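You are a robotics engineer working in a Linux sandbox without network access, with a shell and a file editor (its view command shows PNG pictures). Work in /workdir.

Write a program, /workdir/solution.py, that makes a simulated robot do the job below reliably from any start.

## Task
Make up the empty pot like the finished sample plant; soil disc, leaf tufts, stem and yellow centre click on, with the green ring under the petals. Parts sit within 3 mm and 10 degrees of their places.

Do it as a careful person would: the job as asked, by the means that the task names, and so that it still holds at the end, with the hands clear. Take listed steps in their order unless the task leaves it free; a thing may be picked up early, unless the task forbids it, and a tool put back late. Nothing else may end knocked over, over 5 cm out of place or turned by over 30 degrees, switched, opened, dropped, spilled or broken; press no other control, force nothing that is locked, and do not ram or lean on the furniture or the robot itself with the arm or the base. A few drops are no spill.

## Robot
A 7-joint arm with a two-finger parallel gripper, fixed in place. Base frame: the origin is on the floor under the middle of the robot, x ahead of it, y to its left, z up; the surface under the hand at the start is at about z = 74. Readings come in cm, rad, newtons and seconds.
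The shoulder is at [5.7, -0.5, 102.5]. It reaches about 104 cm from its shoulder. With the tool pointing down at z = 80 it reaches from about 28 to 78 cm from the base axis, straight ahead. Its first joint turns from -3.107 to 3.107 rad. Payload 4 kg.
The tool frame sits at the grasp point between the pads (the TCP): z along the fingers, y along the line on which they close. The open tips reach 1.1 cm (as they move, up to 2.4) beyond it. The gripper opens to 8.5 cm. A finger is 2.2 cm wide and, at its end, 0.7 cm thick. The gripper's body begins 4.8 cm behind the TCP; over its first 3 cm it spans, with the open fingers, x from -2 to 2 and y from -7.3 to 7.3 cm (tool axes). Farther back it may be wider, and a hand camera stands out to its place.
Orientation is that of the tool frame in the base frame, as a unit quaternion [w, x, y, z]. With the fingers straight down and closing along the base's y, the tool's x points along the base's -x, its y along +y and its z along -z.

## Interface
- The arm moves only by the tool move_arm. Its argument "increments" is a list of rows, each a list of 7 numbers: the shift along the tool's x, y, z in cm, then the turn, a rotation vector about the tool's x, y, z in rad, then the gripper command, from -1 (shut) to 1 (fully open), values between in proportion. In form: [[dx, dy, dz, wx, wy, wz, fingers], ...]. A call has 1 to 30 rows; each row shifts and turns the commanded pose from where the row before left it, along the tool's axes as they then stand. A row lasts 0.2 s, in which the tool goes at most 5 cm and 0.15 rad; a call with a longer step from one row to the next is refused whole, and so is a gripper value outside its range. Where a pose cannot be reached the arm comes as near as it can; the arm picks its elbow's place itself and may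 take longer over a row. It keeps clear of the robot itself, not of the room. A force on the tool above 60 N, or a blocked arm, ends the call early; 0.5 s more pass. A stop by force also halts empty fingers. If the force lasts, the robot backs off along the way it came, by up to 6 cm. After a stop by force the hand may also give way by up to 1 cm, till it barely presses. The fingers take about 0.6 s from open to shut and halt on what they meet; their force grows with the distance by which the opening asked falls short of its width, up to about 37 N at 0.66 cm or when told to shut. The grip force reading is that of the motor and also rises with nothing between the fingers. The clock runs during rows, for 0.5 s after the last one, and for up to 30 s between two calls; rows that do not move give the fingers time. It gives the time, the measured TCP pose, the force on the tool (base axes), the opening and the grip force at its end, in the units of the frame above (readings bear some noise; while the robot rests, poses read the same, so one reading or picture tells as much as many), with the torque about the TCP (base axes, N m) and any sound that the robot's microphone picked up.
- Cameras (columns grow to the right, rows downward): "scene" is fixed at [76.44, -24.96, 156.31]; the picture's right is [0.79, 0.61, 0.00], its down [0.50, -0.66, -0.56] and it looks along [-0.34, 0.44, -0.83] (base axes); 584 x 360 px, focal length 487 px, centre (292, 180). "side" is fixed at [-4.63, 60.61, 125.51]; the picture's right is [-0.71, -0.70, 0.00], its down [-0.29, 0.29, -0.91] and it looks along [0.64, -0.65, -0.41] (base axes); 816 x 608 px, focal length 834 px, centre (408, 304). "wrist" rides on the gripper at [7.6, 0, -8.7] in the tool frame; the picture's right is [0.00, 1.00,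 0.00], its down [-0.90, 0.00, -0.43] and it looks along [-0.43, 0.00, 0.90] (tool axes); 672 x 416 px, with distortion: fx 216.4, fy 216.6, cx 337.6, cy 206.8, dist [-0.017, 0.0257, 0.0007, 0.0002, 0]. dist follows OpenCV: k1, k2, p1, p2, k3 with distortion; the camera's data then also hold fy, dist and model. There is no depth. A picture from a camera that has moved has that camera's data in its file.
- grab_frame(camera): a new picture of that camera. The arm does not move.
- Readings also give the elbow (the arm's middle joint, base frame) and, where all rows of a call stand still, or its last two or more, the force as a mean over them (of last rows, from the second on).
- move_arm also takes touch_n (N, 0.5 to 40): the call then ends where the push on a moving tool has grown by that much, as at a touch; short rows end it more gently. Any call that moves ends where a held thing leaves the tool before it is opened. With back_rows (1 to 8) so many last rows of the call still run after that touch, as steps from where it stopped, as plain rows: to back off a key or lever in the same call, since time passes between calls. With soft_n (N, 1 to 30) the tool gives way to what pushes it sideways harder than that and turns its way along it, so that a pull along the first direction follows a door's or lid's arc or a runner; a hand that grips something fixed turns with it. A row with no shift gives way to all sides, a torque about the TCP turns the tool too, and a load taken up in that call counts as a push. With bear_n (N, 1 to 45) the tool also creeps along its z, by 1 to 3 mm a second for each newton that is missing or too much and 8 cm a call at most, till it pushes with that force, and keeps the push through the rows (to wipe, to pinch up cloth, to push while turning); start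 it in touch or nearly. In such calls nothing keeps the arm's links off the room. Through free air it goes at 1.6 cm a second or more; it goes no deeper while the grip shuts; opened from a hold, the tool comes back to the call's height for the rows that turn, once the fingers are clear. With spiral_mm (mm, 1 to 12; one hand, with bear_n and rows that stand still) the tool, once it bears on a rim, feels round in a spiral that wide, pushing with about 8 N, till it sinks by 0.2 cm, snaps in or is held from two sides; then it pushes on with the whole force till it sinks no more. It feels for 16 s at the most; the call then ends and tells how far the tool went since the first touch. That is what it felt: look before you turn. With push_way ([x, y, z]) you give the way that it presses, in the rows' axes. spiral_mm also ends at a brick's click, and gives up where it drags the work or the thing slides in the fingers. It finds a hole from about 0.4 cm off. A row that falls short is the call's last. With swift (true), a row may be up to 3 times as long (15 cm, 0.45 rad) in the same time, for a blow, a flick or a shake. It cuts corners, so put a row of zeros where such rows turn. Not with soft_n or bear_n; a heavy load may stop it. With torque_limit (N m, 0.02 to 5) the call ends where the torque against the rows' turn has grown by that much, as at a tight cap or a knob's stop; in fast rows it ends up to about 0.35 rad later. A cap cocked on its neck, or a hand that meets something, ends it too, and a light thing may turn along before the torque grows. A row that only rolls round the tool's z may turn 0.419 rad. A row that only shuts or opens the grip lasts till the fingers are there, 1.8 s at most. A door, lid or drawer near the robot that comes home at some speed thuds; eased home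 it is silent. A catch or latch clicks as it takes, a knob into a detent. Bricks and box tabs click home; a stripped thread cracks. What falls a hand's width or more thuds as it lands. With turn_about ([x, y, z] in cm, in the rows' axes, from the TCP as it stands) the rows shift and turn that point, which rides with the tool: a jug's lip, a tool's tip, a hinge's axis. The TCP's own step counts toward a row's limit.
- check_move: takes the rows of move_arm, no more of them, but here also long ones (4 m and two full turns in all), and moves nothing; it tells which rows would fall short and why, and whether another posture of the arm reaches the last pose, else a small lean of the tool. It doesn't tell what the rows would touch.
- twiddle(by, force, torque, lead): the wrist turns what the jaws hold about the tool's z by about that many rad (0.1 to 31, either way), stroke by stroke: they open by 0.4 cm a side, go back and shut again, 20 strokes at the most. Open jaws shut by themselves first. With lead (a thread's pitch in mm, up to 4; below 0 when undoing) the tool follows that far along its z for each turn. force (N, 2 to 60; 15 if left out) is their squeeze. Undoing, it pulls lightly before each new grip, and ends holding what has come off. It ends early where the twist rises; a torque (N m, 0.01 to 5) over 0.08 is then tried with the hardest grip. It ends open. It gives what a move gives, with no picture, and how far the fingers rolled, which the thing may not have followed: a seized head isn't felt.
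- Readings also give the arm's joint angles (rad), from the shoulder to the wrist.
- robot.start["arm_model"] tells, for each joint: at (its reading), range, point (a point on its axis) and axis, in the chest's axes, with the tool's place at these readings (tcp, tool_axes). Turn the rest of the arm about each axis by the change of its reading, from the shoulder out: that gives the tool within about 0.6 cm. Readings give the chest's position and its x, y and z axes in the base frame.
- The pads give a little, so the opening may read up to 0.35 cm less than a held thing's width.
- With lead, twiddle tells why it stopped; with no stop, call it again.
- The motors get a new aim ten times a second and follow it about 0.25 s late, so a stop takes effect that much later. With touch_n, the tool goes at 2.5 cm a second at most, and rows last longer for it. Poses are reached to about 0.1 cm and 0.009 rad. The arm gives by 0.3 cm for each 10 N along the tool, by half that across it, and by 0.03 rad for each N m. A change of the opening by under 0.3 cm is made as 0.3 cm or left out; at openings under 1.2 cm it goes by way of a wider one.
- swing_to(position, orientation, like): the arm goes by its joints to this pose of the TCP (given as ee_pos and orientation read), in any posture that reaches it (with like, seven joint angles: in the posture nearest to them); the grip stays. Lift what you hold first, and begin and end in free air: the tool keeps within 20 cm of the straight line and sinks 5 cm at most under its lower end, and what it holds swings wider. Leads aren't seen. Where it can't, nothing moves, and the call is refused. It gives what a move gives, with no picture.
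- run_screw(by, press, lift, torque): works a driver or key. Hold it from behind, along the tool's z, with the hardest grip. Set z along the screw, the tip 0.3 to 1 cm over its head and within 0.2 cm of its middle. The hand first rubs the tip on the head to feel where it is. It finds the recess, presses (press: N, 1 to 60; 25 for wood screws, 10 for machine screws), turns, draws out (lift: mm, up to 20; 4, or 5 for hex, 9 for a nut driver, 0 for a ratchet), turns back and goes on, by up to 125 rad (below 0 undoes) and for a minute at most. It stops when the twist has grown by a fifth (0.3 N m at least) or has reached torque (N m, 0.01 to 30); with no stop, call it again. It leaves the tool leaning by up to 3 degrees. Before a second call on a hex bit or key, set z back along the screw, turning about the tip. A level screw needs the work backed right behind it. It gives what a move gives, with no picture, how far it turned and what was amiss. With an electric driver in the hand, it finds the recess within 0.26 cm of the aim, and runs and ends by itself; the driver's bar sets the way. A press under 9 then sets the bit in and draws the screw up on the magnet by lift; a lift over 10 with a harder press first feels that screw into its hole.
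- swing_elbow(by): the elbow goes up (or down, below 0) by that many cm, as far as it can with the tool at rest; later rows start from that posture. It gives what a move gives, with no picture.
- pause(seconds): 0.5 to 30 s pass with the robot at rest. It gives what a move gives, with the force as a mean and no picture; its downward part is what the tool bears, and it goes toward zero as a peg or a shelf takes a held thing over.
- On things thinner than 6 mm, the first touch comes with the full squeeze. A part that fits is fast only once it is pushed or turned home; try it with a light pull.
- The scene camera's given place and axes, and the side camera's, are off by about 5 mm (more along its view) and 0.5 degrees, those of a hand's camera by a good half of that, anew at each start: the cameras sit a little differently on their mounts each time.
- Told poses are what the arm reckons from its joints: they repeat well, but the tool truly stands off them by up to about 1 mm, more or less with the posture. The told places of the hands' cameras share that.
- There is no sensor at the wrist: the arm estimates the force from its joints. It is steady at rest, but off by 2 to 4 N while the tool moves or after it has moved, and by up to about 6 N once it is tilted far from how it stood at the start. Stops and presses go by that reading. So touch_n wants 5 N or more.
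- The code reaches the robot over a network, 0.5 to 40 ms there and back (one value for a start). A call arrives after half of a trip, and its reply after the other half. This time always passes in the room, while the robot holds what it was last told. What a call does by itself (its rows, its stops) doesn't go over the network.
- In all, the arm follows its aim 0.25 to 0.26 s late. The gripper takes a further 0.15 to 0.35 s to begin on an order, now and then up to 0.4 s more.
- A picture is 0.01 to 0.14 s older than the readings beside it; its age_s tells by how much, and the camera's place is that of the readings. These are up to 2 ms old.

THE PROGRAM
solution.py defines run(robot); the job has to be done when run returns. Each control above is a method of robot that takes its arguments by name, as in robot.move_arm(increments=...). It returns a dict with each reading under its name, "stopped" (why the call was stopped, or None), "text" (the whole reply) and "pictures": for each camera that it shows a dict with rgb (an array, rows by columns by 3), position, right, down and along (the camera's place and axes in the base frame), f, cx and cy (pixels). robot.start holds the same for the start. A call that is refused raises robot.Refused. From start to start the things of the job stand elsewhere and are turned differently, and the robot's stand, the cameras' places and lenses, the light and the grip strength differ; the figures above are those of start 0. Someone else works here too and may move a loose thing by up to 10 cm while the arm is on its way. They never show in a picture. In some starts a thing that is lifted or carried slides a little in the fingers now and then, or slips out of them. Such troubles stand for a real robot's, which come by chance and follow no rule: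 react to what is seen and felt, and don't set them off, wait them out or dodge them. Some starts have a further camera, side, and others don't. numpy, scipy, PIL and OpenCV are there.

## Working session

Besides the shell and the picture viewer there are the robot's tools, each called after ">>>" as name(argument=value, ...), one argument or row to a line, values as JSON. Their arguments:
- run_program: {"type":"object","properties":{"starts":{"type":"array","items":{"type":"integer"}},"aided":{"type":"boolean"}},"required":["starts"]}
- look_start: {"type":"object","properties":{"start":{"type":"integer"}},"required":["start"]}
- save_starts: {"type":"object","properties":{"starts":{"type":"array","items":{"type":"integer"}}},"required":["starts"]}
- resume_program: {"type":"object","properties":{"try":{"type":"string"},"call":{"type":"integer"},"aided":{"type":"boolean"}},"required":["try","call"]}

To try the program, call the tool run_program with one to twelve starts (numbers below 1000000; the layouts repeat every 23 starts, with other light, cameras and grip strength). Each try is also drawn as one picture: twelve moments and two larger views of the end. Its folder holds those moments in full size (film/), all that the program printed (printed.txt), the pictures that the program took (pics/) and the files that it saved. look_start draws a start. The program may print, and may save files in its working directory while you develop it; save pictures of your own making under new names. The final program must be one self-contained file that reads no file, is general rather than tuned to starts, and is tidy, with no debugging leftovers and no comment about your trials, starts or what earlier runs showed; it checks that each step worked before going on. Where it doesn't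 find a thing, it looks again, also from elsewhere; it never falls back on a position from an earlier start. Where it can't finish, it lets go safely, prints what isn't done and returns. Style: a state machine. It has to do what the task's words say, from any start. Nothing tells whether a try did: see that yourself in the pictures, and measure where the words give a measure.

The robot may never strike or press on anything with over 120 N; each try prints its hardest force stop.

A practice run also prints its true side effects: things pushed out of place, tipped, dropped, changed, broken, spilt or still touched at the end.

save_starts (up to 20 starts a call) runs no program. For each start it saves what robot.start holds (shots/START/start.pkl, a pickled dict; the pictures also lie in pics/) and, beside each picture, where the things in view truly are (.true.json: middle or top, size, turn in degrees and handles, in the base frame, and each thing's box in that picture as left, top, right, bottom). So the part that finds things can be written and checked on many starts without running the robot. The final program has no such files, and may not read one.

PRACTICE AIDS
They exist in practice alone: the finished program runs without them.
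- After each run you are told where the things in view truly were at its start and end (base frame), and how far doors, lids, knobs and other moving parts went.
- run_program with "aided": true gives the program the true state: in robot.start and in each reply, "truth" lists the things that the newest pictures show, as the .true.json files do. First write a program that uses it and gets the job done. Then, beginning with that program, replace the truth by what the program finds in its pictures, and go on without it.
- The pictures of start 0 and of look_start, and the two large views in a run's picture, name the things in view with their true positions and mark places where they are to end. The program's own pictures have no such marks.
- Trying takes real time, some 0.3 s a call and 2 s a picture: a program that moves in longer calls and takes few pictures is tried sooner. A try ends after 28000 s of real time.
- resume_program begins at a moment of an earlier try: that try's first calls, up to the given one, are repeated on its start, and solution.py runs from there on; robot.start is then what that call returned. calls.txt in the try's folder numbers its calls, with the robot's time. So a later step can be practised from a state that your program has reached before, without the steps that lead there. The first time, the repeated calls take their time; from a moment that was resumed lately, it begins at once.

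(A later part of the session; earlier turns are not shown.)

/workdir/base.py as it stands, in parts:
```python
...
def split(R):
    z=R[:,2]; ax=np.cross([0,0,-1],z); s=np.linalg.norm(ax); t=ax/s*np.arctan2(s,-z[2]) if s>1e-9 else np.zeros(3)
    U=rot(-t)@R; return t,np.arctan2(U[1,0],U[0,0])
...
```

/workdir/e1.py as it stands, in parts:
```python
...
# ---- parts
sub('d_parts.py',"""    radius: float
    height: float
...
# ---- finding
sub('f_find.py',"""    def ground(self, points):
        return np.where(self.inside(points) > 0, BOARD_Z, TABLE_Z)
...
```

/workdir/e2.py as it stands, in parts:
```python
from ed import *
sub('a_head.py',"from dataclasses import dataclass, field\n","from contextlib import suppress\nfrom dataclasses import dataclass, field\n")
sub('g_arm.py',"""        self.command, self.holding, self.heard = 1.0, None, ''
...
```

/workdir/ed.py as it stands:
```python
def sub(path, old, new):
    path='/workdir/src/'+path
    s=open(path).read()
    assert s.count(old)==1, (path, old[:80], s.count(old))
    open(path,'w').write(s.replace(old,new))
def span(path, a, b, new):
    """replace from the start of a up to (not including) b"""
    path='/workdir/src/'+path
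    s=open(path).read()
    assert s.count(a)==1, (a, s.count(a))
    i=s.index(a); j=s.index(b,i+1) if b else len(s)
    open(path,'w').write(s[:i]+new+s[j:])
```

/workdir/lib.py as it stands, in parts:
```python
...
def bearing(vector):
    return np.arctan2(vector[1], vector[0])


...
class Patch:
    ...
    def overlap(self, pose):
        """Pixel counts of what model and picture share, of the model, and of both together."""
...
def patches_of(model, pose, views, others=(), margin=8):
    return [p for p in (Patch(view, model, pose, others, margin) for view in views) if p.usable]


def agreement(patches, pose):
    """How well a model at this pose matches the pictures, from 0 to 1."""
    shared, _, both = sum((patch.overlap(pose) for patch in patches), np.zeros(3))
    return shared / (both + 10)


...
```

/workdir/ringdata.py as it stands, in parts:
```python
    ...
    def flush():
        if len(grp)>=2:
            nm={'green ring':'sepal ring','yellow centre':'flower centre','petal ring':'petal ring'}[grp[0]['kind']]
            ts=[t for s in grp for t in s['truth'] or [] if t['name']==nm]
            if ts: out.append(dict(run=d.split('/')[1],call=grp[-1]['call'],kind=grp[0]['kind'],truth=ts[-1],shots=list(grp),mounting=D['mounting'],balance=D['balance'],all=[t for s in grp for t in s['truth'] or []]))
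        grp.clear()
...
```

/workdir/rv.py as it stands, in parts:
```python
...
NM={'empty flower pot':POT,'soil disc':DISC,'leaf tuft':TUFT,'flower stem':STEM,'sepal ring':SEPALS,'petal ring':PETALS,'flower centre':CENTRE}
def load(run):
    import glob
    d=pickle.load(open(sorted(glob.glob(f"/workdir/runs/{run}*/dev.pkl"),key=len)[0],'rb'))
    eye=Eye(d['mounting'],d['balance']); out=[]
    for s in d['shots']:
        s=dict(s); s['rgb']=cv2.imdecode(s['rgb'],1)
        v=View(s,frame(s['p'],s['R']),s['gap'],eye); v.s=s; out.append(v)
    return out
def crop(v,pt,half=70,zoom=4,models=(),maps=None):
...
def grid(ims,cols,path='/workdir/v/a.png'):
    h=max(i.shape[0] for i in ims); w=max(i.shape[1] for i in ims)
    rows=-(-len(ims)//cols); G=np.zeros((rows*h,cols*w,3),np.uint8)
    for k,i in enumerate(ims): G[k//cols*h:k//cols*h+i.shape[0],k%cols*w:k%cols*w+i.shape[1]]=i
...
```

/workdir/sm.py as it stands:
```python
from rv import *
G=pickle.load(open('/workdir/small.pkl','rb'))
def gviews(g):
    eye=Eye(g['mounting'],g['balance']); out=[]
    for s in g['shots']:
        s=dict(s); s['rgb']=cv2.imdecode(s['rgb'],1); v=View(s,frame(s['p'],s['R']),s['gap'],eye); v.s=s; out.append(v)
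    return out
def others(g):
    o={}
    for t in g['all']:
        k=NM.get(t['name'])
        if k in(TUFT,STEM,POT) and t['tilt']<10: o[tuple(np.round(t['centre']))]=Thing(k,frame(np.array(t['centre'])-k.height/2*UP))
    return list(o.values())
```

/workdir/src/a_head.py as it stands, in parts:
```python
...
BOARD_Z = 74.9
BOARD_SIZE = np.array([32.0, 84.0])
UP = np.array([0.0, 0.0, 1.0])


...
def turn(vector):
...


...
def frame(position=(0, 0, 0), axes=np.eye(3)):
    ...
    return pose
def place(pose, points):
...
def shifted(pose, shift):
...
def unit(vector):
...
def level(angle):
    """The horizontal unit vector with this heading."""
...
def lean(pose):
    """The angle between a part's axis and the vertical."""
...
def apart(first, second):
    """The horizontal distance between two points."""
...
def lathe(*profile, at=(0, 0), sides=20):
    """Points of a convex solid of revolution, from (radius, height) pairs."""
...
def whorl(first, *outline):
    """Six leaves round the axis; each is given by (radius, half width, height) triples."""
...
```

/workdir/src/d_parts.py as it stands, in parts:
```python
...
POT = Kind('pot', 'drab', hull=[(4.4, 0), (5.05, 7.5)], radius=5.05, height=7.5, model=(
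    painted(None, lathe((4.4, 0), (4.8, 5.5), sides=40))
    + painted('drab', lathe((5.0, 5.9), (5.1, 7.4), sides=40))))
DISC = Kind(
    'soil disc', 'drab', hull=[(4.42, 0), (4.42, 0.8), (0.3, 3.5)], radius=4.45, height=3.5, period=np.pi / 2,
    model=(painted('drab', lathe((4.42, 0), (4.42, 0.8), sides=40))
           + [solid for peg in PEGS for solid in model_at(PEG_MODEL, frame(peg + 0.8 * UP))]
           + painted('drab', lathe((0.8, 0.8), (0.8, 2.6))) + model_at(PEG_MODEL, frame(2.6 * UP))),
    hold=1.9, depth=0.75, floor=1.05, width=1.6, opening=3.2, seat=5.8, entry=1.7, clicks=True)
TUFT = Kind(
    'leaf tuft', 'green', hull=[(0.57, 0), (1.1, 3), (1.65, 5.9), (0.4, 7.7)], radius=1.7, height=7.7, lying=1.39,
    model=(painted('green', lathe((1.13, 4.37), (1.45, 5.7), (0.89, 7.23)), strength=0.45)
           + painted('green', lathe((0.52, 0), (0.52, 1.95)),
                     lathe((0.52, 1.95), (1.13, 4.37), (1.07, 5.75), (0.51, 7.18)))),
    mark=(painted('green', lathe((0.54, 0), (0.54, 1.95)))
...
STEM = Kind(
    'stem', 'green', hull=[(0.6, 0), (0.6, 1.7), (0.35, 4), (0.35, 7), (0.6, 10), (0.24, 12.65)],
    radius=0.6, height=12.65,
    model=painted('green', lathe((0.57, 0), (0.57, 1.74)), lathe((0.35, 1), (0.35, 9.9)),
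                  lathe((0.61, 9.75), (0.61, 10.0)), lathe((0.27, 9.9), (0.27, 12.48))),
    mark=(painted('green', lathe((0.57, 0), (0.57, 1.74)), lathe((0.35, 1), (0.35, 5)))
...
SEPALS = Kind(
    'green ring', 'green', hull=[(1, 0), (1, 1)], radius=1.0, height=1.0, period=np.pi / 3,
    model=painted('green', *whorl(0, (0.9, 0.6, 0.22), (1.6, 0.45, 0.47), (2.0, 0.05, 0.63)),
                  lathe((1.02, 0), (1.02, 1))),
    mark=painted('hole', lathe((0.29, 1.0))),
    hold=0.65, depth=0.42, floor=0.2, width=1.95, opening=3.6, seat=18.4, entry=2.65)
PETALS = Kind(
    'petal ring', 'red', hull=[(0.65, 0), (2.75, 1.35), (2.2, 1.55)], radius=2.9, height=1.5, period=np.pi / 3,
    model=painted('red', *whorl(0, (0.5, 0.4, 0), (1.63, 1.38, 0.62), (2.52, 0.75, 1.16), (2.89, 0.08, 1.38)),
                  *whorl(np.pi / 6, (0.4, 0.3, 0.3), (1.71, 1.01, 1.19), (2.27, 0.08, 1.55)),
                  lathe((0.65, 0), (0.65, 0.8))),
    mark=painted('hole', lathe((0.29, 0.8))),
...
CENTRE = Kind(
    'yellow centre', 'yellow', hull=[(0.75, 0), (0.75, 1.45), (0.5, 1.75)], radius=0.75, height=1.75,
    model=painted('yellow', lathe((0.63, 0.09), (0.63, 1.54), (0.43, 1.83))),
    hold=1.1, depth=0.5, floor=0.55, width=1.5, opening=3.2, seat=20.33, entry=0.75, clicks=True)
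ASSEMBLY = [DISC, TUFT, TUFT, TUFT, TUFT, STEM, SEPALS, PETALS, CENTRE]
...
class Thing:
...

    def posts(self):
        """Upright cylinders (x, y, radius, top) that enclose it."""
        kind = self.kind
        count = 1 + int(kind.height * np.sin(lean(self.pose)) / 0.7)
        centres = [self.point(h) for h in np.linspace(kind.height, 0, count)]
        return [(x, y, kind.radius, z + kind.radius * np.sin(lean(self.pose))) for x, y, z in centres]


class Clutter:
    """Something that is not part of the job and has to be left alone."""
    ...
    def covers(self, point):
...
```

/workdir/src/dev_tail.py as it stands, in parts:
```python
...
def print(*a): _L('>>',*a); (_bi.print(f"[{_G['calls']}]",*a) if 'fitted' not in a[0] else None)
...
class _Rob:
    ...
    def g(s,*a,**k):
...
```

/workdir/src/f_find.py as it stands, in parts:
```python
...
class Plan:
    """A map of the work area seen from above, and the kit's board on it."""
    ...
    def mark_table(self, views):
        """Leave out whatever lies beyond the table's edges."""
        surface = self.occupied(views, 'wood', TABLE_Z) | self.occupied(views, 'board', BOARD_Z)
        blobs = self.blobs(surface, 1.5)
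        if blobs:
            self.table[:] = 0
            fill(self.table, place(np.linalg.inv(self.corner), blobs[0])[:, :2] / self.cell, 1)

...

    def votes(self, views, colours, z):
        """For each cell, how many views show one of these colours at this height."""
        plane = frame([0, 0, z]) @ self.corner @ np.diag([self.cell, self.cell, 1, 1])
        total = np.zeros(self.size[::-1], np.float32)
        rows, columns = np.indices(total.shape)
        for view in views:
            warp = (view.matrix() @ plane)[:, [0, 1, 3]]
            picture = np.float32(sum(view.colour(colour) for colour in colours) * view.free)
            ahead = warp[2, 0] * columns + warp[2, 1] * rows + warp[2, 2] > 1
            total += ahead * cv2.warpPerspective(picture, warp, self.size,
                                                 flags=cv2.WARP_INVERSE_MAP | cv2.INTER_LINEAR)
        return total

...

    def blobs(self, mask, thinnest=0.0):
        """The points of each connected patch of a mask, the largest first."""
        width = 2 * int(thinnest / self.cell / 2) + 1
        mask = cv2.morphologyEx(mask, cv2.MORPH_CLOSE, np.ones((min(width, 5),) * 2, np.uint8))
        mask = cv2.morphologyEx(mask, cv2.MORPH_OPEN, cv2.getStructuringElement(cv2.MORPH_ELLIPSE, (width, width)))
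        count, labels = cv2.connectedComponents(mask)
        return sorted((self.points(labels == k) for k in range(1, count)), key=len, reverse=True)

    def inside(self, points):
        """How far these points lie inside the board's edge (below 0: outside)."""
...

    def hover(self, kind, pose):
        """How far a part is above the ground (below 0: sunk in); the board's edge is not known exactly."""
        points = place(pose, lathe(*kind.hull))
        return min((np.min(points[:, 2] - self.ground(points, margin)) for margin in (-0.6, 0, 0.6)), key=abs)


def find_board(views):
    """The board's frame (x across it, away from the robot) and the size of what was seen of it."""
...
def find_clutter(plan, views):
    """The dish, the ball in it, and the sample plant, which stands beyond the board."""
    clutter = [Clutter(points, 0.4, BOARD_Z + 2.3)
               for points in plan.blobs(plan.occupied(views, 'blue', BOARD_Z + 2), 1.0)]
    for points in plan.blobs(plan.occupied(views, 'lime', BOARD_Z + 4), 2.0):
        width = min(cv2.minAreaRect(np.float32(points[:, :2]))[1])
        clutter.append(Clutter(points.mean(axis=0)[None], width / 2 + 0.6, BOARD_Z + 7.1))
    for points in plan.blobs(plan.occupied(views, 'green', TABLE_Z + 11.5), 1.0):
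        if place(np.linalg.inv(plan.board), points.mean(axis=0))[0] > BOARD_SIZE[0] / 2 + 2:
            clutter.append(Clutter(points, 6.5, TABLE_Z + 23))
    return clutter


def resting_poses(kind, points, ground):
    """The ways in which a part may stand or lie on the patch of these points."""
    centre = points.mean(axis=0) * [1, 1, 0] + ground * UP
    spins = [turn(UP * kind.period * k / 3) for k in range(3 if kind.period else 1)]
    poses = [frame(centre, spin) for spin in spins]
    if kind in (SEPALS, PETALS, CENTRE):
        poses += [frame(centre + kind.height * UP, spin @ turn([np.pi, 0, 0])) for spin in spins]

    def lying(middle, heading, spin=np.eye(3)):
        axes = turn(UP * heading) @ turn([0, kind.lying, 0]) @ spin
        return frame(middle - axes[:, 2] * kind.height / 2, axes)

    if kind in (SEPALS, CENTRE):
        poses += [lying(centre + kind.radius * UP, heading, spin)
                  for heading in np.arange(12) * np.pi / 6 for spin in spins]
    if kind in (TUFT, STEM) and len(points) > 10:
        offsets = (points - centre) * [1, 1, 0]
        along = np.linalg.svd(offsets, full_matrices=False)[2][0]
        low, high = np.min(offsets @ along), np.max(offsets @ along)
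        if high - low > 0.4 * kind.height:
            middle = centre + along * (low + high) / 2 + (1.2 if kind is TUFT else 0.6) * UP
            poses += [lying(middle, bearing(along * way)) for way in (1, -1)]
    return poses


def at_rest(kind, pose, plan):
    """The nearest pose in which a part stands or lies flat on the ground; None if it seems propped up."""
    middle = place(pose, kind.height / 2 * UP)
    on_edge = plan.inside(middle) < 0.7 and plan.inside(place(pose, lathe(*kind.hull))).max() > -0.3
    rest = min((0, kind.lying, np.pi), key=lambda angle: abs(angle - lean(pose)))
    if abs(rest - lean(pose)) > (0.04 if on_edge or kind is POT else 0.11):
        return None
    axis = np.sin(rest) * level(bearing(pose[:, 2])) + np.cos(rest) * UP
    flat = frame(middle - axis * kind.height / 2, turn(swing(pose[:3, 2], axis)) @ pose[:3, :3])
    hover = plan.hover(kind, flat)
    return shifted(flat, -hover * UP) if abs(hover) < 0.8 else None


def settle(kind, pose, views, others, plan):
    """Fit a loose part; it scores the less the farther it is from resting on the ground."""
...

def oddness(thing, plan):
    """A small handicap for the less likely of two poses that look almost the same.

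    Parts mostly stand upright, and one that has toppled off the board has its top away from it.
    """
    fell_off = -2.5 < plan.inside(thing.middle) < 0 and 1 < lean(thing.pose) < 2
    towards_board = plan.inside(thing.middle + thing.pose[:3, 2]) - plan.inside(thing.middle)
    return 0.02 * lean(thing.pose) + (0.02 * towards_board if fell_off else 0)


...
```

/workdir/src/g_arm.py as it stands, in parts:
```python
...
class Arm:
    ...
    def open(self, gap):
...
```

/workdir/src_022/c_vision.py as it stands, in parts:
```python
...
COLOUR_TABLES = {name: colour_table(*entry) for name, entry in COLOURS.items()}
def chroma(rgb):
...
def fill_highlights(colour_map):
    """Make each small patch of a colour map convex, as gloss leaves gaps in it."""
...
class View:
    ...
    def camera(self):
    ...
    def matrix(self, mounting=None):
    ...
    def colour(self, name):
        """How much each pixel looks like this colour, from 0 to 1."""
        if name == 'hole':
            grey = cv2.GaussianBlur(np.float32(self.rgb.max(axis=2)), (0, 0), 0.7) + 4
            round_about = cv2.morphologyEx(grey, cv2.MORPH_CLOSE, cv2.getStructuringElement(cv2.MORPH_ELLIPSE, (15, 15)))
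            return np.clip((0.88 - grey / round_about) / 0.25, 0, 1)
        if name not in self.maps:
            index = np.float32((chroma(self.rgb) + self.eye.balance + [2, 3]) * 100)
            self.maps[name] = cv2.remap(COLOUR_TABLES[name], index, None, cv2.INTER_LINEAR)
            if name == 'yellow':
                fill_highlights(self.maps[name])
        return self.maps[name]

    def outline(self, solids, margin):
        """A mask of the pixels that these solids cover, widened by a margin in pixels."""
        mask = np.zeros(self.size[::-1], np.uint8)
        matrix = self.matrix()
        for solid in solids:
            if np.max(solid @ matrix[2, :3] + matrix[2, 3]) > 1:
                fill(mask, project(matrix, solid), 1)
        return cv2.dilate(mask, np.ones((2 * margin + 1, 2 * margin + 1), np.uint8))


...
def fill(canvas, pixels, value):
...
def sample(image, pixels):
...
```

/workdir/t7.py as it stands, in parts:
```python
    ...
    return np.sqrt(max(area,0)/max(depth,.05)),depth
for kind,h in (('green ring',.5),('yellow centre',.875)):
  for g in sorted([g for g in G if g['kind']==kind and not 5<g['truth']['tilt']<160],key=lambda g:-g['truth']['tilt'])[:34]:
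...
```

View /workdir/v/a.png

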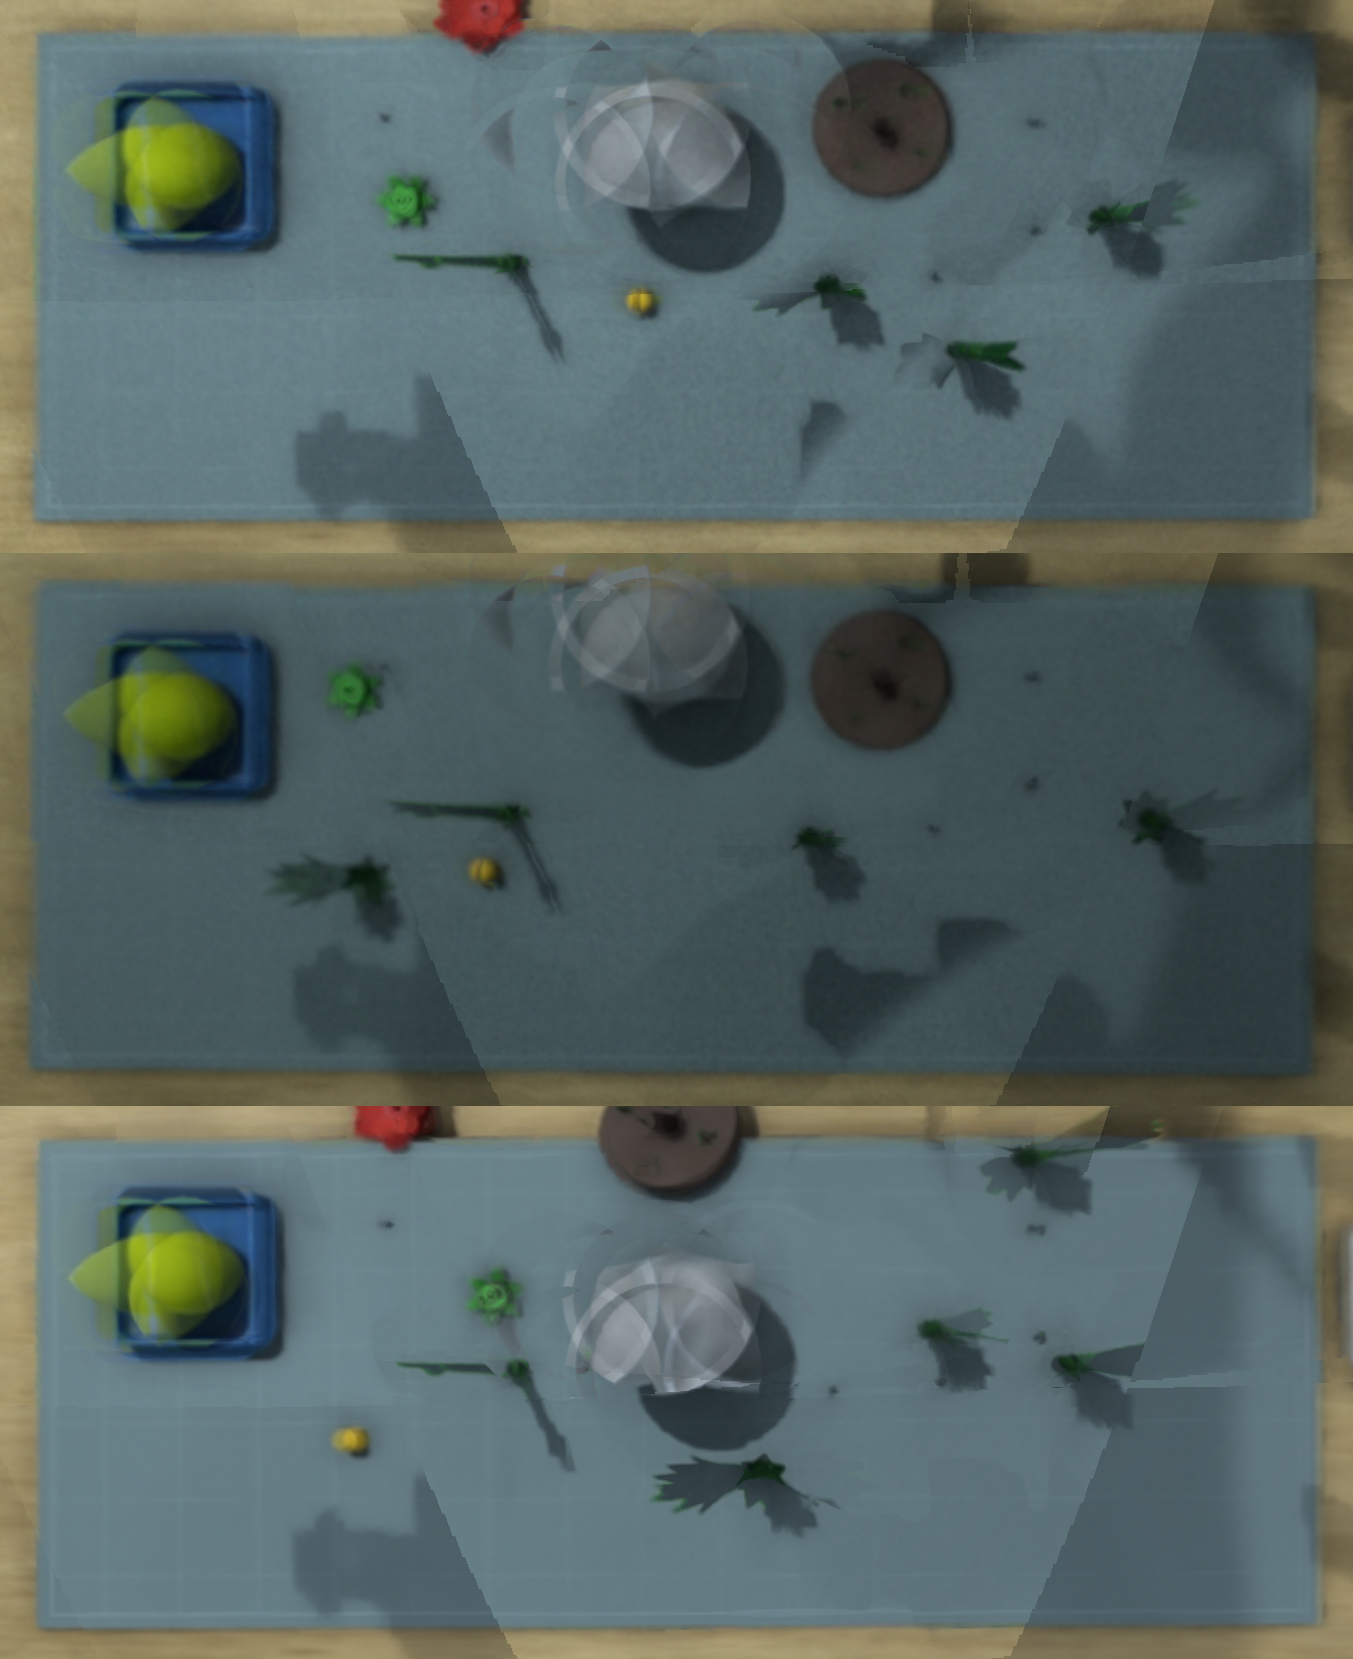

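```bash
cd /workdir && cp -r src src_023 && python3 - <<'EOF'
from ed import *
sub('a_head.py',"BOARD_SIZE = np.array([32.0, 84.0])\n","BOARD_SIZE = np.array([32.0, 84.0])\nBOARD_PINS = [(-10.3, -19.0), (-1.0, -10.5), (0.4, 10.0), (0.0, 16.8), (-3.1, 23.3), (-10.0, 23.3)]  # from its middle\n")
sub('d_parts.py',"whorl(0, (0.9, 0.6, 0.22), (1.6, 0.45, 0.47), (2.0, 0.05, 0.63)),\n                  lathe((1.02, 0), (1.02, 1))),",
 "whorl(0, (0.9, 0.6, 0.11), (1.25, 0.58, 0.52), (1.6, 0.42, 0.56), (1.94, 0.13, 0.64)),\n                  lathe((1.02, -0.08), (1.02, 1.04))),")
# votes / occupied with known things
span('f_find.py','    def votes(self','    def blobs(self','''    def cells(self, points):
        return place(np.linalg.inv(self.corner), points)[..., :2] / self.cell

    def votes(self, views, colours, z, known=()):
        """For each cell, how many views show one of these colours at this height, known things apart."""
        plane = frame([0, 0, z]) @ self.corner @ np.diag([self.cell, self.cell, 1, 1])
        total = np.zeros(self.size[::-1], np.float32)
        rows, columns = np.indices(total.shape)
        solids = [solid for thing in known for solid in thing.solids()]
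        for view in views:
            warp = (view.matrix() @ plane)[:, [0, 1, 3]]
            picture = np.float32(sum(view.colour(colour) for colour in colours) * view.free)
            ahead = warp[2, 0] * columns + warp[2, 1] * rows + warp[2, 2] > 1
            total += ahead * cv2.warpPerspective(picture * (1 - view.outline(solids, 2)), warp, self.size,
                                                 flags=cv2.WARP_INVERSE_MAP | cv2.INTER_LINEAR)
        return total

    def occupied(self, views, colour, z, known=()):
        """Cells that show this colour at this height and through which the ground hardly ever shows."""
        found = self.votes(views, [colour], z)
        clear = self.votes(views, [name for name in ('wood', 'board') if name != colour], z)
        unexplained = self.votes(views, [colour], z, known) if known else found
        return self.table * ((found > min(1.2, 0.55 * len(views))) & (found > 2.2 * clear) & (unexplained > 0.5))

''')
sub('f_find.py',"fill(self.table, place(np.linalg.inv(self.corner), blobs[0])[:, :2] / self.cell, 1)","fill(self.table, self.cells(blobs[0]), 1)")
sub('f_find.py','''    """The dish, the ball in it, and the sample plant, which stands beyond the board."""
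    clutter = [Clutter(points, 0.4, BOARD_Z + 2.3)
               for points in plan.blobs(plan.occupied(views, 'blue', BOARD_Z + 2), 1.0)]
''','''    """The dish, the ball in it, and the sample plant, which stands beyond the board."""
    clutter = [Clutter(points, 0.4, BOARD_Z + 2.3)
               for points in plan.blobs(plan.occupied(views, 'blue', BOARD_Z + 2), 1.0)]
''')
sub('f_find.py','''    def hover(self, kind''','''    def pins(self):
        """The pins on the board, as posts."""
        return [(*place(self.board, [x, y, 0])[:2], 0.4, BOARD_Z + 0.8) for x, y in BOARD_PINS]

    def hover(self, kind''')
span('f_find.py','def resting_poses','def at_rest','''def spines(length, points, mask, plan):
    """The few straight lines of this length that best run along a patch of a mask: middle and heading."""
    ridge = cv2.GaussianBlur(np.float32(mask), (0, 0), 1.2)
    headings = np.arange(36) * np.pi / 36
    ways = np.array([level(heading) for heading in headings])
    lines = points[:, None, None] + ways[:, None] * np.linspace(-0.5, 0.5, 20)[:, None] * length
    cover, found = sample(ridge, plan.cells(lines)).mean(axis=2), []
    while len(found) < 3 and cover.max() > 0.35:
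        point, way = np.unravel_index(cover.argmax(), cover.shape)
        found.append((points[point], headings[way]))
        near = np.linalg.norm(points - points[point], axis=1) < 0.35 * length
        cover[near[:, None] & (np.abs(ways @ ways[way]) > 0.9)] = 0
    return found


def resting_poses(kind, points, mask, plan):
    """The ways in which a part may stand or lie on this patch of a mask."""
    def resting(middle, slope, heading=0.0, spin=0.0):
        axes = turn(UP * heading) @ turn([0, slope, 0]) @ turn(UP * spin)
        pose = frame(middle - axes[:, 2] * kind.height / 2, axes)
        return shifted(pose, (plan.ground(middle) - place(pose, lathe(*kind.hull))[:, 2].min()) * UP)

    centre = points.mean(axis=0)
    spins = kind.period * np.arange(3 if kind.period else 1) / 3
    poses = [resting(centre, 0, 0, spin) for spin in spins]
    if kind in (SEPALS, PETALS, CENTRE):
        poses += [resting(centre, np.pi, 0, spin) for spin in spins]
    if kind in (SEPALS, CENTRE):
        poses += [resting(centre, slope, heading, spin) for heading in np.arange(12) * np.pi / 6 for spin in spins
                  for slope in ([kind.lying, 2.35] if kind is CENTRE else [kind.lying])]
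    if kind in (TUFT, STEM):
        poses += [resting(middle, kind.lying, heading + flip)
                  for middle, heading in spines(kind.height, points, mask, plan) for flip in (0, np.pi)]
    return poses


''')
span('f_find.py','def oddness',None,'''def hole_agreement(pose, views):
    """Whether the centre's dark hole shows where this pose has it (up to 1) or not (down to -1)."""
    marks = []
    for view in views:
        dark = view.colour('hole') * view.free * view.outline([place(pose, lathe((0.45, 0), (0.45, 1.5)))], 0)
        facing = np.clip(-3 * unit(view.camera[:3, 3] - pose[:3, 3]) @ pose[:3, 2], 0, 1)
        there = facing * np.max(dark * view.outline([place(pose, lathe((0.15, 0)))], 0))
        marks.append(2.5 * there - dark.max() - 0.5 * facing)
    return np.mean(marks)


def merit(thing, views, plan):
    """The score with what else tells apart poses whose outlines are almost the same.

    Parts mostly stand upright, and one that has toppled off the board has its top away from it.
    """
    fell_off = -2.5 < plan.inside(thing.middle) < 0 and 1 < lean(thing.pose) < 2
    towards_board = plan.inside(thing.middle + thing.pose[:3, 2]) - plan.inside(thing.middle)
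    hole = hole_agreement(thing.pose, views) if thing.kind is CENTRE else 0
    return thing.score + 0.1 * hole - 0.005 * lean(thing.pose) - (0.02 * towards_board if fell_off else 0)


def candidates(kind, views, plan, others, near):
    """Fitted poses of this kind of part on each patch of its colour that the others do not explain."""
    known = [other for other in others if isinstance(other, Thing) and other.kind.colour == kind.colour]
    slices = {POT: (7.0,), DISC: (0.8,)}.get(kind, (0.5, 1.1))
    mask = np.max([plan.occupied(views, kind.colour, ground + z, known)
                   for ground in (TABLE_Z, BOARD_Z) for z in slices], axis=0)
    for points in plan.blobs(mask, kind.radius if kind.colour == 'drab' else 0):
        centre, area = points.mean(axis=0), len(points) * plan.cell ** 2
        if (not 0.1 * kind.radius ** 2 < area < 8 * kind.radius ** 2 + 80
                or (near is not None and apart(centre, near) > 16)
                or any(isinstance(other, Clutter) and other.covers(centre) for other in others)):
            continue
        poses = resting_poses(kind, points, mask, plan)
        scores = [agreement(patches_of(kind.model, pose, views, others), pose) for pose in poses]
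        tried = []
        for score, pose in sorted(zip(scores, poses), key=lambda entry: -entry[0]):
            fresh = all(pose[:3, 2] @ old[:3, 2] < 0.75 or apart(pose[:3, 3], old[:3, 3]) > 3 for old in tried)
            if score > max(0.15, 0.7 * max(scores)) and fresh:
                tried.append(pose)
                yield Thing(kind, *settle(kind, pose, views, others, plan))


def in_sight(thing, views, others):
    """The share of a part that no other thing hides."""
    free, whole = (sum(patch.overlap(thing.pose)[1] for patch in patches_of(thing.kind.model, thing.pose, views, hiding))
                   for hiding in (others, ()))
    return free / (whole + 1)


def find(kinds, views, plan, others=(), near=None):
    """All parts of these kinds that the views show, the best match first.

    Of parts that touch, one is found in each round, and the next round looks past it.
    """
    things, kinds = [], list(dict.fromkeys(kinds))
    while kinds:
        known, new = [*others, *things], []
        options = [thing for kind in kinds for thing in candidates(kind, views, plan, known, near)
                   if thing.score > (0.7 if kind.colour == 'drab' else 0.45)]
        for thing in sorted(options, key=lambda option: -merit(option, views, plan)):
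            if not any(thing.overlaps(other) for other in new) and in_sight(thing, views, known) > 0.35:
                new.append(thing)
        things += new
        kinds = [kind for kind in kinds if kind.colour == 'green' and any(t.kind.colour == 'green' for t in new)]
    return things
''')
sub('d_parts.py','''    def posts(self):
        """Upright cyl''','''    def overlaps(self, other):
        """Whether the two are so near that they may be one and the same patch of colour."""
        nearest = min(apart(mine, theirs) for mine in self.posts() for theirs in other.posts())
        return self.kind.colour == other.kind.colour and nearest < max(2.5, other.kind.radius)

    def posts(self):
        """Upright cyl''')
span('c_vision.py',"        if name == 'hole':","    def outline",'''        if name == 'hole' and name not in self.maps:
            grey = cv2.GaussianBlur(np.float32(self.rgb.max(axis=2)), (0, 0), 0.7) + 4
            around = cv2.morphologyEx(grey, cv2.MORPH_CLOSE, cv2.getStructuringElement(cv2.MORPH_ELLIPSE, (15, 15)))
            self.maps[name] = np.clip((0.88 - grey / around) / 0.25, 0, 1)
        if name not in self.maps:
            index = np.float32((chroma(self.rgb) + self.eye.balance + [2, 3]) * 100)
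            self.maps[name] = cv2.remap(COLOUR_TABLES[name], index, None, cv2.INTER_LINEAR)
            if name == 'yellow':
                fill_highlights(self.maps[name])
        return self.maps[name]

''')
EOF
python3 build.py && cat > tsv.py <<'EOF'
"""offline test of the survey finder on dev runs: tsv.py run:call ..."""
from rv import *
import time,glob
def surveys(run):
    V=load(run); G=[]
    for v in V:
        if v.s['tag']=='survey':
            if G and v.s['call']-G[-1][-1].s['call']<=4 and len(G[-1])<6: G[-1].append(v)
            else: G.append([v])
    return [g for g in G if len(g)>=5]
def truth(g):
    T={}
    for v in g:
        for t in v.s['truth'] or []:
            if t['name'] in NM: T[(t['name'],)+tuple(np.round(t['centre'],0))]=t
    return list(T.values())
def test(run,g,g0,verbose=False):
    t0=time.time(); B,_=find_board(g0); plan=Plan(B,(-45,-55),(35,60),0.3); plan.mark_table(g); cl=find_clutter(plan,g)
    pot=find([POT],g,plan,cl)[:1]; th=find(ASSEMBLY,g,plan,pot+cl); T=truth(g); o=[]; used=set()
    for t in T:
        k=NM[t['name']]; c=[x for x in th+pot if x.kind is k and x not in used]
        x=min(c,key=lambda x:apart(x.middle,t['centre']),default=None)
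        if x is None or apart(x.middle,t['centre'])>1.5: o.append(f"MISS {k.name} {t['centre']} tilt {t['tilt']}"); continue
        used.add(x); e=np.linalg.norm(x.middle-t['centre'])
        if e>0.6 or abs(np.degrees(lean(x.pose))-t['tilt'])>25 or t['tilt']>40 or verbose: o.append(f"{k.name.split()[-2 if 'ring' in k.name else -1]} {x.score:.2f} e{e:.1f} {np.degrees(lean(x.pose)):.0f}/{t['tilt']}")
    o+=[f"FALSE {x.kind.name} {x.middle} {x.score:.2f} {np.degrees(lean(x.pose)):.0f}" for x in th if x not in used]
    print(run,g[-1].s['call'],f'{time.time()-t0:.0f}s',' | '.join(o),flush=True)
if __name__=='__main__':
    for a in sys.argv[1:]:
        run,*sel=a.split(':'); S=surveys(run)
        if not sel: print(run,[(g[-1].s['call'],[t['name'].split()[-1][:4] if 'ring' not in t['name'] else t['name'][:4] for t in truth(g) if t['tilt']>40]) for g in S]); continue
        for c in sel: test(run,min(S,key=lambda g:abs(g[-1].s['call']-int(c))),S[0])
EOF
python3 tsv.py 023_start5 023_start8 023_start4 023_start12 | cut -c1-900
```

```text
023_start5 [(15, []), (45, ['sepa']), (114, ['cent']), (204, ['peta']), (274, ['stem']), (286, ['stem']), (447, ['tuft', 'tuft', 'stem']), (471, ['tuft', 'tuft', 'stem']), (495, ['tuft', 'tuft', 'stem']), (519, ['tuft', 'tuft', 'stem']), (543, ['tuft', 'tuft', 'stem']), (567, ['tuft', 'tuft', 'stem']), (591, ['tuft', 'tuft', 'stem']), (615, ['tuft', 'tuft', 'stem']), (639, ['tuft', 'tuft', 'stem']), (663, ['tuft', 'tuft', 'stem']), (687, ['tuft', 'tuft', 'stem']), (711, ['tuft', 'tuft', 'stem']), (735, ['tuft', 'tuft', 'stem']), (759, ['tuft', 'tuft', 'stem']), (783, ['tuft', 'tuft', 'stem']), (807, ['tuft', 'tuft', 'stem']), (831, ['tuft', 'tuft', 'stem']), (855, ['tuft', 'tuft', 'stem']), (879, ['tuft', 'tuft', 'stem']), (903, ['tuft',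 'tuft', 'stem'])]
023_start8 [(15, []), (45, []), (96, []), (147, []), (166, []), (185, []), (204, []), (223, []), (254, ['stem']), (273, ['stem']), (292, ['stem']), (311, ['stem']), (330, ['stem']), (351, ['stem']), (370, ['stem']), (389, ['stem']), (408, ['stem']), (427, ['stem']), (446, ['stem']), (465, ['stem']), (484, ['stem']), (516, ['stem']), (603, ['stem'])]
023_start4 [(15, []), (46, ['sepa']), (58, ['sepa']), (113, ['sepa', 'tuft', 'cent']), (215, ['sepa', 'tuft']), (266, ['sepa', 'tuft']), (353, ['sepa', 'tuft']), (426, ['sepa']), (477, ['sepa']), (496, ['sepa']), (515, ['sepa']), (534, ['sepa']), (553, ['sepa']), (585, ['sepa', 'cent'])]
023_start12 [(15, []), (46, []), (96, ['cent']), (201, []), (253, ['stem']), (325, ['tuft']), (398, []), (450, ['sepa']), (530, ['cent'])]
```

```bash
cd /workdir && (python3 tsv.py 023_start5:15:45:114:204:274:447 023_start8:15:254:351:516 > /tmp/a.txt 2>&1 &
python3 tsv.py 023_start4:15:46:113:215:477:585 023_start12:96:253:325:450 > /tmp/b.txt 2>&1; wait); cat /tmp/a.txt /tmp/b.txt | cut -c1-400
```

```text
023_start5 15 30s FALSE soil disc [57.71 62.42 77.57] 0.74 28
023_start5 45 36s green 0.86 e0.2 90/90 | FALSE soil disc [58.07 62.15 77.95] 0.73 29
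023_start5 114 34s centre 0.79 e0.2 90/90 | FALSE soil disc [58.1  62.18 77.93] 0.73 29
023_start5 204 30s petal 0.93 e0.1 180/180 | centre 0.76 e0.2 90/0 | FALSE soil disc [58.08 62.12 77.91] 0.73 29
023_start5 274 43s stem 0.63 e0.1 90/90 | centre 0.75 e0.2 90/0 | FALSE soil disc [58.06 62.1  77.94] 0.73 29
023_start5 447 49s tuft 0.84 e0.3 80/79 | tuft 0.71 e0.3 80/80 | stem 0.73 e0.2 90/89 | centre 0.75 e0.2 90/0 | FALSE soil disc [58.08 62.14 77.94] 0.73 29
023_start8 15 35s FALSE soil disc [63.35 52.08 77.81] 0.72 29
023_start8 254 53s stem 0.60 e0.6 84/85 | centre 0.66 e0.3 90/0 | FALSE soil disc [63.21 52.14 77.64] 0.72 29
023_start8 351 41s stem 0.60 e0.6 84/85 | centre 0.66 e0.3 90/0 | FALSE soil disc [63.21 52.08 77.81] 0.72 29
023_start8 516 33s stem 0.62 e0.6 84/85 | centre 0.66 e0.3 90/0 | FALSE soil disc [63.27 52.1  77.81] 0.72 28
023_start4 15 41s FALSE soil disc [67.93 52.17 77.81] 0.72 29
023_start4 46 47s green 0.74 e0.1 180/180 | FALSE soil disc [68.02 52.18 77.74] 0.72 30
023_start4 113 36s green 0.90 e0.0 180/180 | tuft 0.86 e0.1 80/80 | centre 0.63 e0.3 90/168 | FALSE soil disc [67.98 52.12 77.86] 0.72 30
023_start4 215 32s green 0.90 e0.0 180/180 | tuft 0.87 e0.1 80/80 | centre 0.74 e0.2 90/0 | FALSE soil disc [67.99 52.06 77.89] 0.72 29
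023_start4 477 28s green 0.81 e0.1 90/90 | centre 0.73 e0.2 90/0 | FALSE soil disc [68.03 52.2  77.7 ] 0.72 30
023_start4 585 26s green 0.82 e0.1 90/90 | centre 0.68 e0.1 90/90 | FALSE soil disc [68.02 52.17 77.81] 0.72 29
023_start12 96 28s centre 0.72 e0.2 90/133 | FALSE soil disc [63.01 42.3  77.84] 0.73 31
023_start12 253 31s stem 0.74 e0.1 90/90 | centre 0.73 e0.2 90/0
023_start12 325 34s tuft 0.84 e0.1 80/80 | centre 0.73 e0.2 90/0 | FALSE soil disc [63.12 42.26 77.84] 0.72 29
023_start12 450 30s green 0.81 e0.2 90/90 | centre 0.73 e0.3 90/0 | FALSE soil disc [62.97 42.36 77.86] 0.73 29
```

```bash
cd /workdir && cat > t9.py <<'EOF'
from sm import *
import os,lib
BP='/workdir/boards.pkl'; BD=pickle.load(open(BP,'rb')) if os.path.exists(BP) else {}
def board(run):
    if run not in BD:
        BD[run]=find_board([v for v in load(run) if v.s['tag']=='survey'][:6])[0]; pickle.dump(BD,open(BP,'wb'))
    return BD[run]
if __name__=='__main__':
  K={'green ring':SEPALS,'yellow centre':CENTRE,'petal ring':PETALS}[sys.argv[1]]
  gs=sorted([g for g in G if g['kind']==K.name],key=lambda g:-g['truth']['tilt']); seen=set()
  for g in gs:
    key=(g['run'],tuple(g['truth']['centre']))
    if key in seen: continue
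    seen.add(key)
    V=gviews(g); O=others(g); plan=Plan(board(g['run']),(-45,-55),(35,60),0.3); c=np.array(g['truth']['centre'])
    C=[t for t in candidates(K,V,plan,O,c) if apart(t.middle,c)<2]
    C=sorted(((merit(t,V,plan),t) for t in C),key=lambda e:-e[0])
    print(g['run'][2:].replace('start',''),g['call'],g['truth']['tilt'],'|',' '.join(f"{np.degrees(lean(t.pose)):.0f}"+(f"h{np.degrees(bearing(t.pose[:,2])):.0f}" if .3<lean(t.pose)<2.8 else '')+f":{t.score:.3f}"+(f"{hole_agreement(t.pose,V):+.1f}" if K is CENTRE else '') for m,t in C[:3 if g['truth']['tilt']>20 else 2]),flush=True)
EOF
(python3 t9.py 'green ring' > /tmp/a.txt 2>&1 & sleep 100; python3 t9.py 'yellow centre' > /tmp/b.txt 2>&1; wait); cat /tmp/a.txt | cut -c1-200; cat /tmp/b.txt | cut -c1-200
```

```text
3_1 51 180 | 180:0.919 0:0.878 90h-84:0.664
3_14 49 180 | 180:0.924 0:0.894 90h125:0.656
3_4 66 180 | 180:0.936 0:0.900 90h87:0.666
3_4 451 180 | 180:0.920 0:0.888 90h-75:0.657
1_7 413 90 | 90h178:0.809 90h-2:0.802
2_30 339 90 | 90h177:0.826 90h-3:0.797
3_1 452 90 | 90h-168:0.871 90h11:0.832 90h11:0.831
3_12 456 90 | 90h-87:0.881 90h92:0.821
3_14 398 90 | 90h-157:0.824 90h-157:0.821 90h23:0.802
3_3 51 90 | 90h61:0.842 90h-118:0.810
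3_4 483 90 | 90h-179:0.860 90h1:0.818
3_5 51 90 | 90h59:0.876 90h-120:0.831
1_13 267 0 | 0:0.952 180:0.928
1_18 244 0 | 0:0.938 180:0.928
1_19 237 0 | 0:0.920 180:0.892
1_20 246 0 | 0:0.939 180:0.903
1_21 245 0 | 0:0.943 180:0.903
1_22 232 0 | 0:0.925 180:0.888
1_6 297 0 | 0:0.938 180:0.910
1_7 433 0 | 0:0.923 180:0.916
1_9 239 0 | 0:0.928 180:0.905
2_28 240 0 | 0:0.948 180:0.915
2_28 268 0 | 0:0.928 180:0.908
2_29 303 0 | 0:0.935 180:0.897
2_30 359 0 | 0:0.945 180:0.919
2_31 215 0 | 0:0.947 180:0.916
2_33 211 0 | 0:0.945 180:0.928
2_34 267 0 | 0:0.921 180:0.911
2_37 232 0 | 0:0.945 180:0.923
2_38 204 0 | 0:0.936 180:0.911
2_40 298 0 | 0:0.952 180:0.916
3_1 21 0 | 0:0.832 180:0.825
3_1 471 0 | 0:0.939 180:0.913
3_10 21 0 | 0:0.921 180:0.911
3_10 54 0 | 0:0.900 180:0.903
3_12 19 0 | 0:0.880 180:0.871
3_12 50 0 | 0:0.931 180:0.914
3_12 423 0 | 0:0.930 180:0.914
3_12 474 0 | 0:0.935 180:0.916
3_14 19 0 | 0:0.942 180:0.925
3_14 416 0 | 0:0.923 180:0.911
3_3 19 0 | 0:0.944 180:0.925
3_3 135 0 | 0:0.936 180:0.909
3_3 574 0 | 0:0.914 0:0.913
3_3 605 0 | 0:0.937 180:0.915
3_4 19 0 | 0:0.940 180:0.920
3_5 19 0 | 0:0.938 180:0.923
3_5 69 0 | 0:0.927 180:0.914
3_8 19 0 | 0:0.915 180:0.920
3_8 49 0 | 0:0.936 180:0.916
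3_8 488 0 | 0:0.940 180:0.911
3_8 520 0 | 0:0.909 180:0.889
3_12 120 168 | 180:0.695+1.0 90h131:0.705-0.6 90h7:0.723-1.0
3_4 119 168 | 180:0.635+1.0 135h-120:0.748-0.4 90h-76:0.714-0.3
3_4 609 168 | 180:0.714+1.0 135h60:0.801-1.4 135h120:0.713-0.6
3_12 102 133 | 135h-30:0.772+0.1 90h151:0.746-0.9 90h151:0.746-0.9
3_1 507 90 | 90h137:0.780+0.2 90h136:0.781+0.2 90h-43:0.771-0.3
3_12 536 90 | 90h-2:0.756-0.5 90h1:0.752-0.5 90h-177:0.740-0.5
3_12 556 90 | 90h-113:0.711-0.3 90h-112:0.711-0.3 90h-111:0.710-0.3
3_12 609 90 | 90h173:0.716-0.2 90h176:0.714-0.2 90h174:0.714-0.2
3_14 466 90 | 90h129:0.844+0.1 90h129:0.843+0.1 90h129:0.842+0.1
3_3 185 90 | 
3_3 657 90 | 90h144:0.833-0.4 90h144:0.832-0.4 90h143:0.833-0.4
3_4 591 90 | 90h-145:0.736-0.2 90h-145:0.735-0.2 90h-145:0.736-0.3
3_5 120 90 | 90h-31:0.839-0.5 90h-33:0.840-0.6 90h-31:0.839-0.6
3_10 107 86 | 90h-60:0.839-0.2 90h-59:0.839-0.2 90h-60:0.838-0.2
3_12 137 86 | 90h-137:0.777+0.5 90h-138:0.777+0.5 90h-136:0.777+0.5
3_12 590 86 | 90h86:0.713-0.3 90h87:0.714-0.4 90h86:0.715-0.4
3_4 137 86 | 90h-60:0.784+0.3 90h-60:0.784+0.3 90h-59:0.785+0.1
3_4 626 86 | 90h-68:0.789+0.3 90h-67:0.789+0.3 90h-67:0.789+0.3
3_8 560 86 | 90h-47:0.745-0.0 90h-47:0.744-0.0 90h131:0.757-0.3
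1_13 320 0 | 0:0.848-0.9 180:0.861-1.4
1_18 313 0 | 0:0.848-0.5 180:0.824-1.0
1_19 289 0 | 0:0.832-0.6 180:0.854-1.0
1_20 300 0 | 0:0.840-1.0 180:0.840-1.2
1_21 296 0 | 0:0.870-0.7 180:0.862-1.1
1_22 285 0 | 0:0.861-0.5 180:0.855-1.0
1_6 348 0 | 0:0.850-0.5 180:0.853-1.1
1_7 480 0 | 0:0.878-0.5 180:0.873-1.0
1_9 318 0 | 0:0.850-0.5 180:0.852-1.1
2_28 334 0 | 0:0.848-1.0 90h148:0.706+0.0
2_29 352 0 | 0:0.840-0.6 180:0.851-1.0
2_31 265 0 | 0:0.838-1.0 90h-146:0.691+0.0
2_33 263 0 | 0:0.859-0.6 180:0.846-1.0
2_34 321 0 | 0:0.874-0.7 180:0.875-1.0
2_37 281 0 | 0:0.868-0.6 180:0.853-1.0
2_38 255 0 | 0:0.854-1.0 90h149:0.702+0.0
2_40 350 0 | 0:0.850-0.9 180:0.856-1.4
3_1 489 0 | 90h175:0.759+0.1 135h90:0.738-0.2
3_1 524 0 | 90h-95:0.745-0.2 0:0.785-0.8
3_1 554 0 | 0:0.825-1.0 90h155:0.686+0.0
3_10 74 0 | 0:0.831-0.5 90h-110:0.684+0.5
3_10 125 0 | 90h-103:0.738-0.1 90h-171:0.745-0.1
3_12 70 0 | 0:0.848-1.0 90h-149:0.708+0.0
3_12 155 0 | 90h-145:0.724+0.2 90h98:0.743-0.2
3_12 492 0 | 90h-120:0.746+0.2 90h-145:0.737+0.2
3_12 504 0 | 90h-165:0.714+0.1 0:0.777-0.8
3_12 573 0 | 90h-31:0.756-0.3 90h-24:0.757-0.4
3_12 627 0 | 90h-150:0.751+0.1 0:0.745-0.5
3_14 434 0 | 90h-150:0.758-0.0 0:0.796-0.9
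3_14 484 0 | 90h177:0.750+0.2 0:0.779-0.6
3_3 153 0 | 90h-153:0.751+0.0 0:0.819-0.8
3_3 224 0 | 90h176:0.743+0.0 0:0.766-0.8
3_3 624 0 | 90h-88:0.729+0.2 90h179:0.733-0.2
3_3 675 0 | 90h-173:0.720+0.3 90h-115:0.748-0.1
3_4 85 0 | 0:0.847-0.6 180:0.849-0.8
3_4 154 0 | 90h-94:0.742-0.1 90h-178:0.722+0.1
3_4 557 0 | 0:0.809-0.7 90h-92:0.723+0.1
3_4 643 0 | 90h-94:0.724+0.3 90h-120:0.720+0.3
3_5 88 0 | 0:0.821-1.0 90h143:0.699+0.3
3_5 138 0 | 90h179:0.724+0.1 0:0.771-0.7
3_8 68 0 | 0:0.847-1.0 90h-150:0.704+0.0
3_8 100 0 | 0:0.835-0.9 180:0.847-1.4
3_8 542 0 | 90h-102:0.745-0.4 90h-102:0.745-0.5
3_8 578 0 | 90h-92:0.736-0.1 90h-163:0.708+0.0
3_8 607 0 | 0:0.858-0.5 180:0.854-1.0
```

```bash
cd /workdir && cat > t10.py <<'EOF'
from sm import *
ims=[]
for run,call in (('023_start10',125),('023_start12',155),('023_start4',643),('021_start20',300),('023_start12',536),('023_start5',120),('023_start3',185),('023_start12',102)):
    g=[g for g in G if g['run']==run and g['call']==call][0]; c=np.array(g['truth']['centre'])
    V=gviews(g)
    for v in (V[0],V[-1]): ims+=[crop(v,c,22,4),crop(v,c,22,4,maps=['yellow','hole','hole'])]
grid(ims,8)
EOF
python3 t10.py
```

```text
(no output)
```

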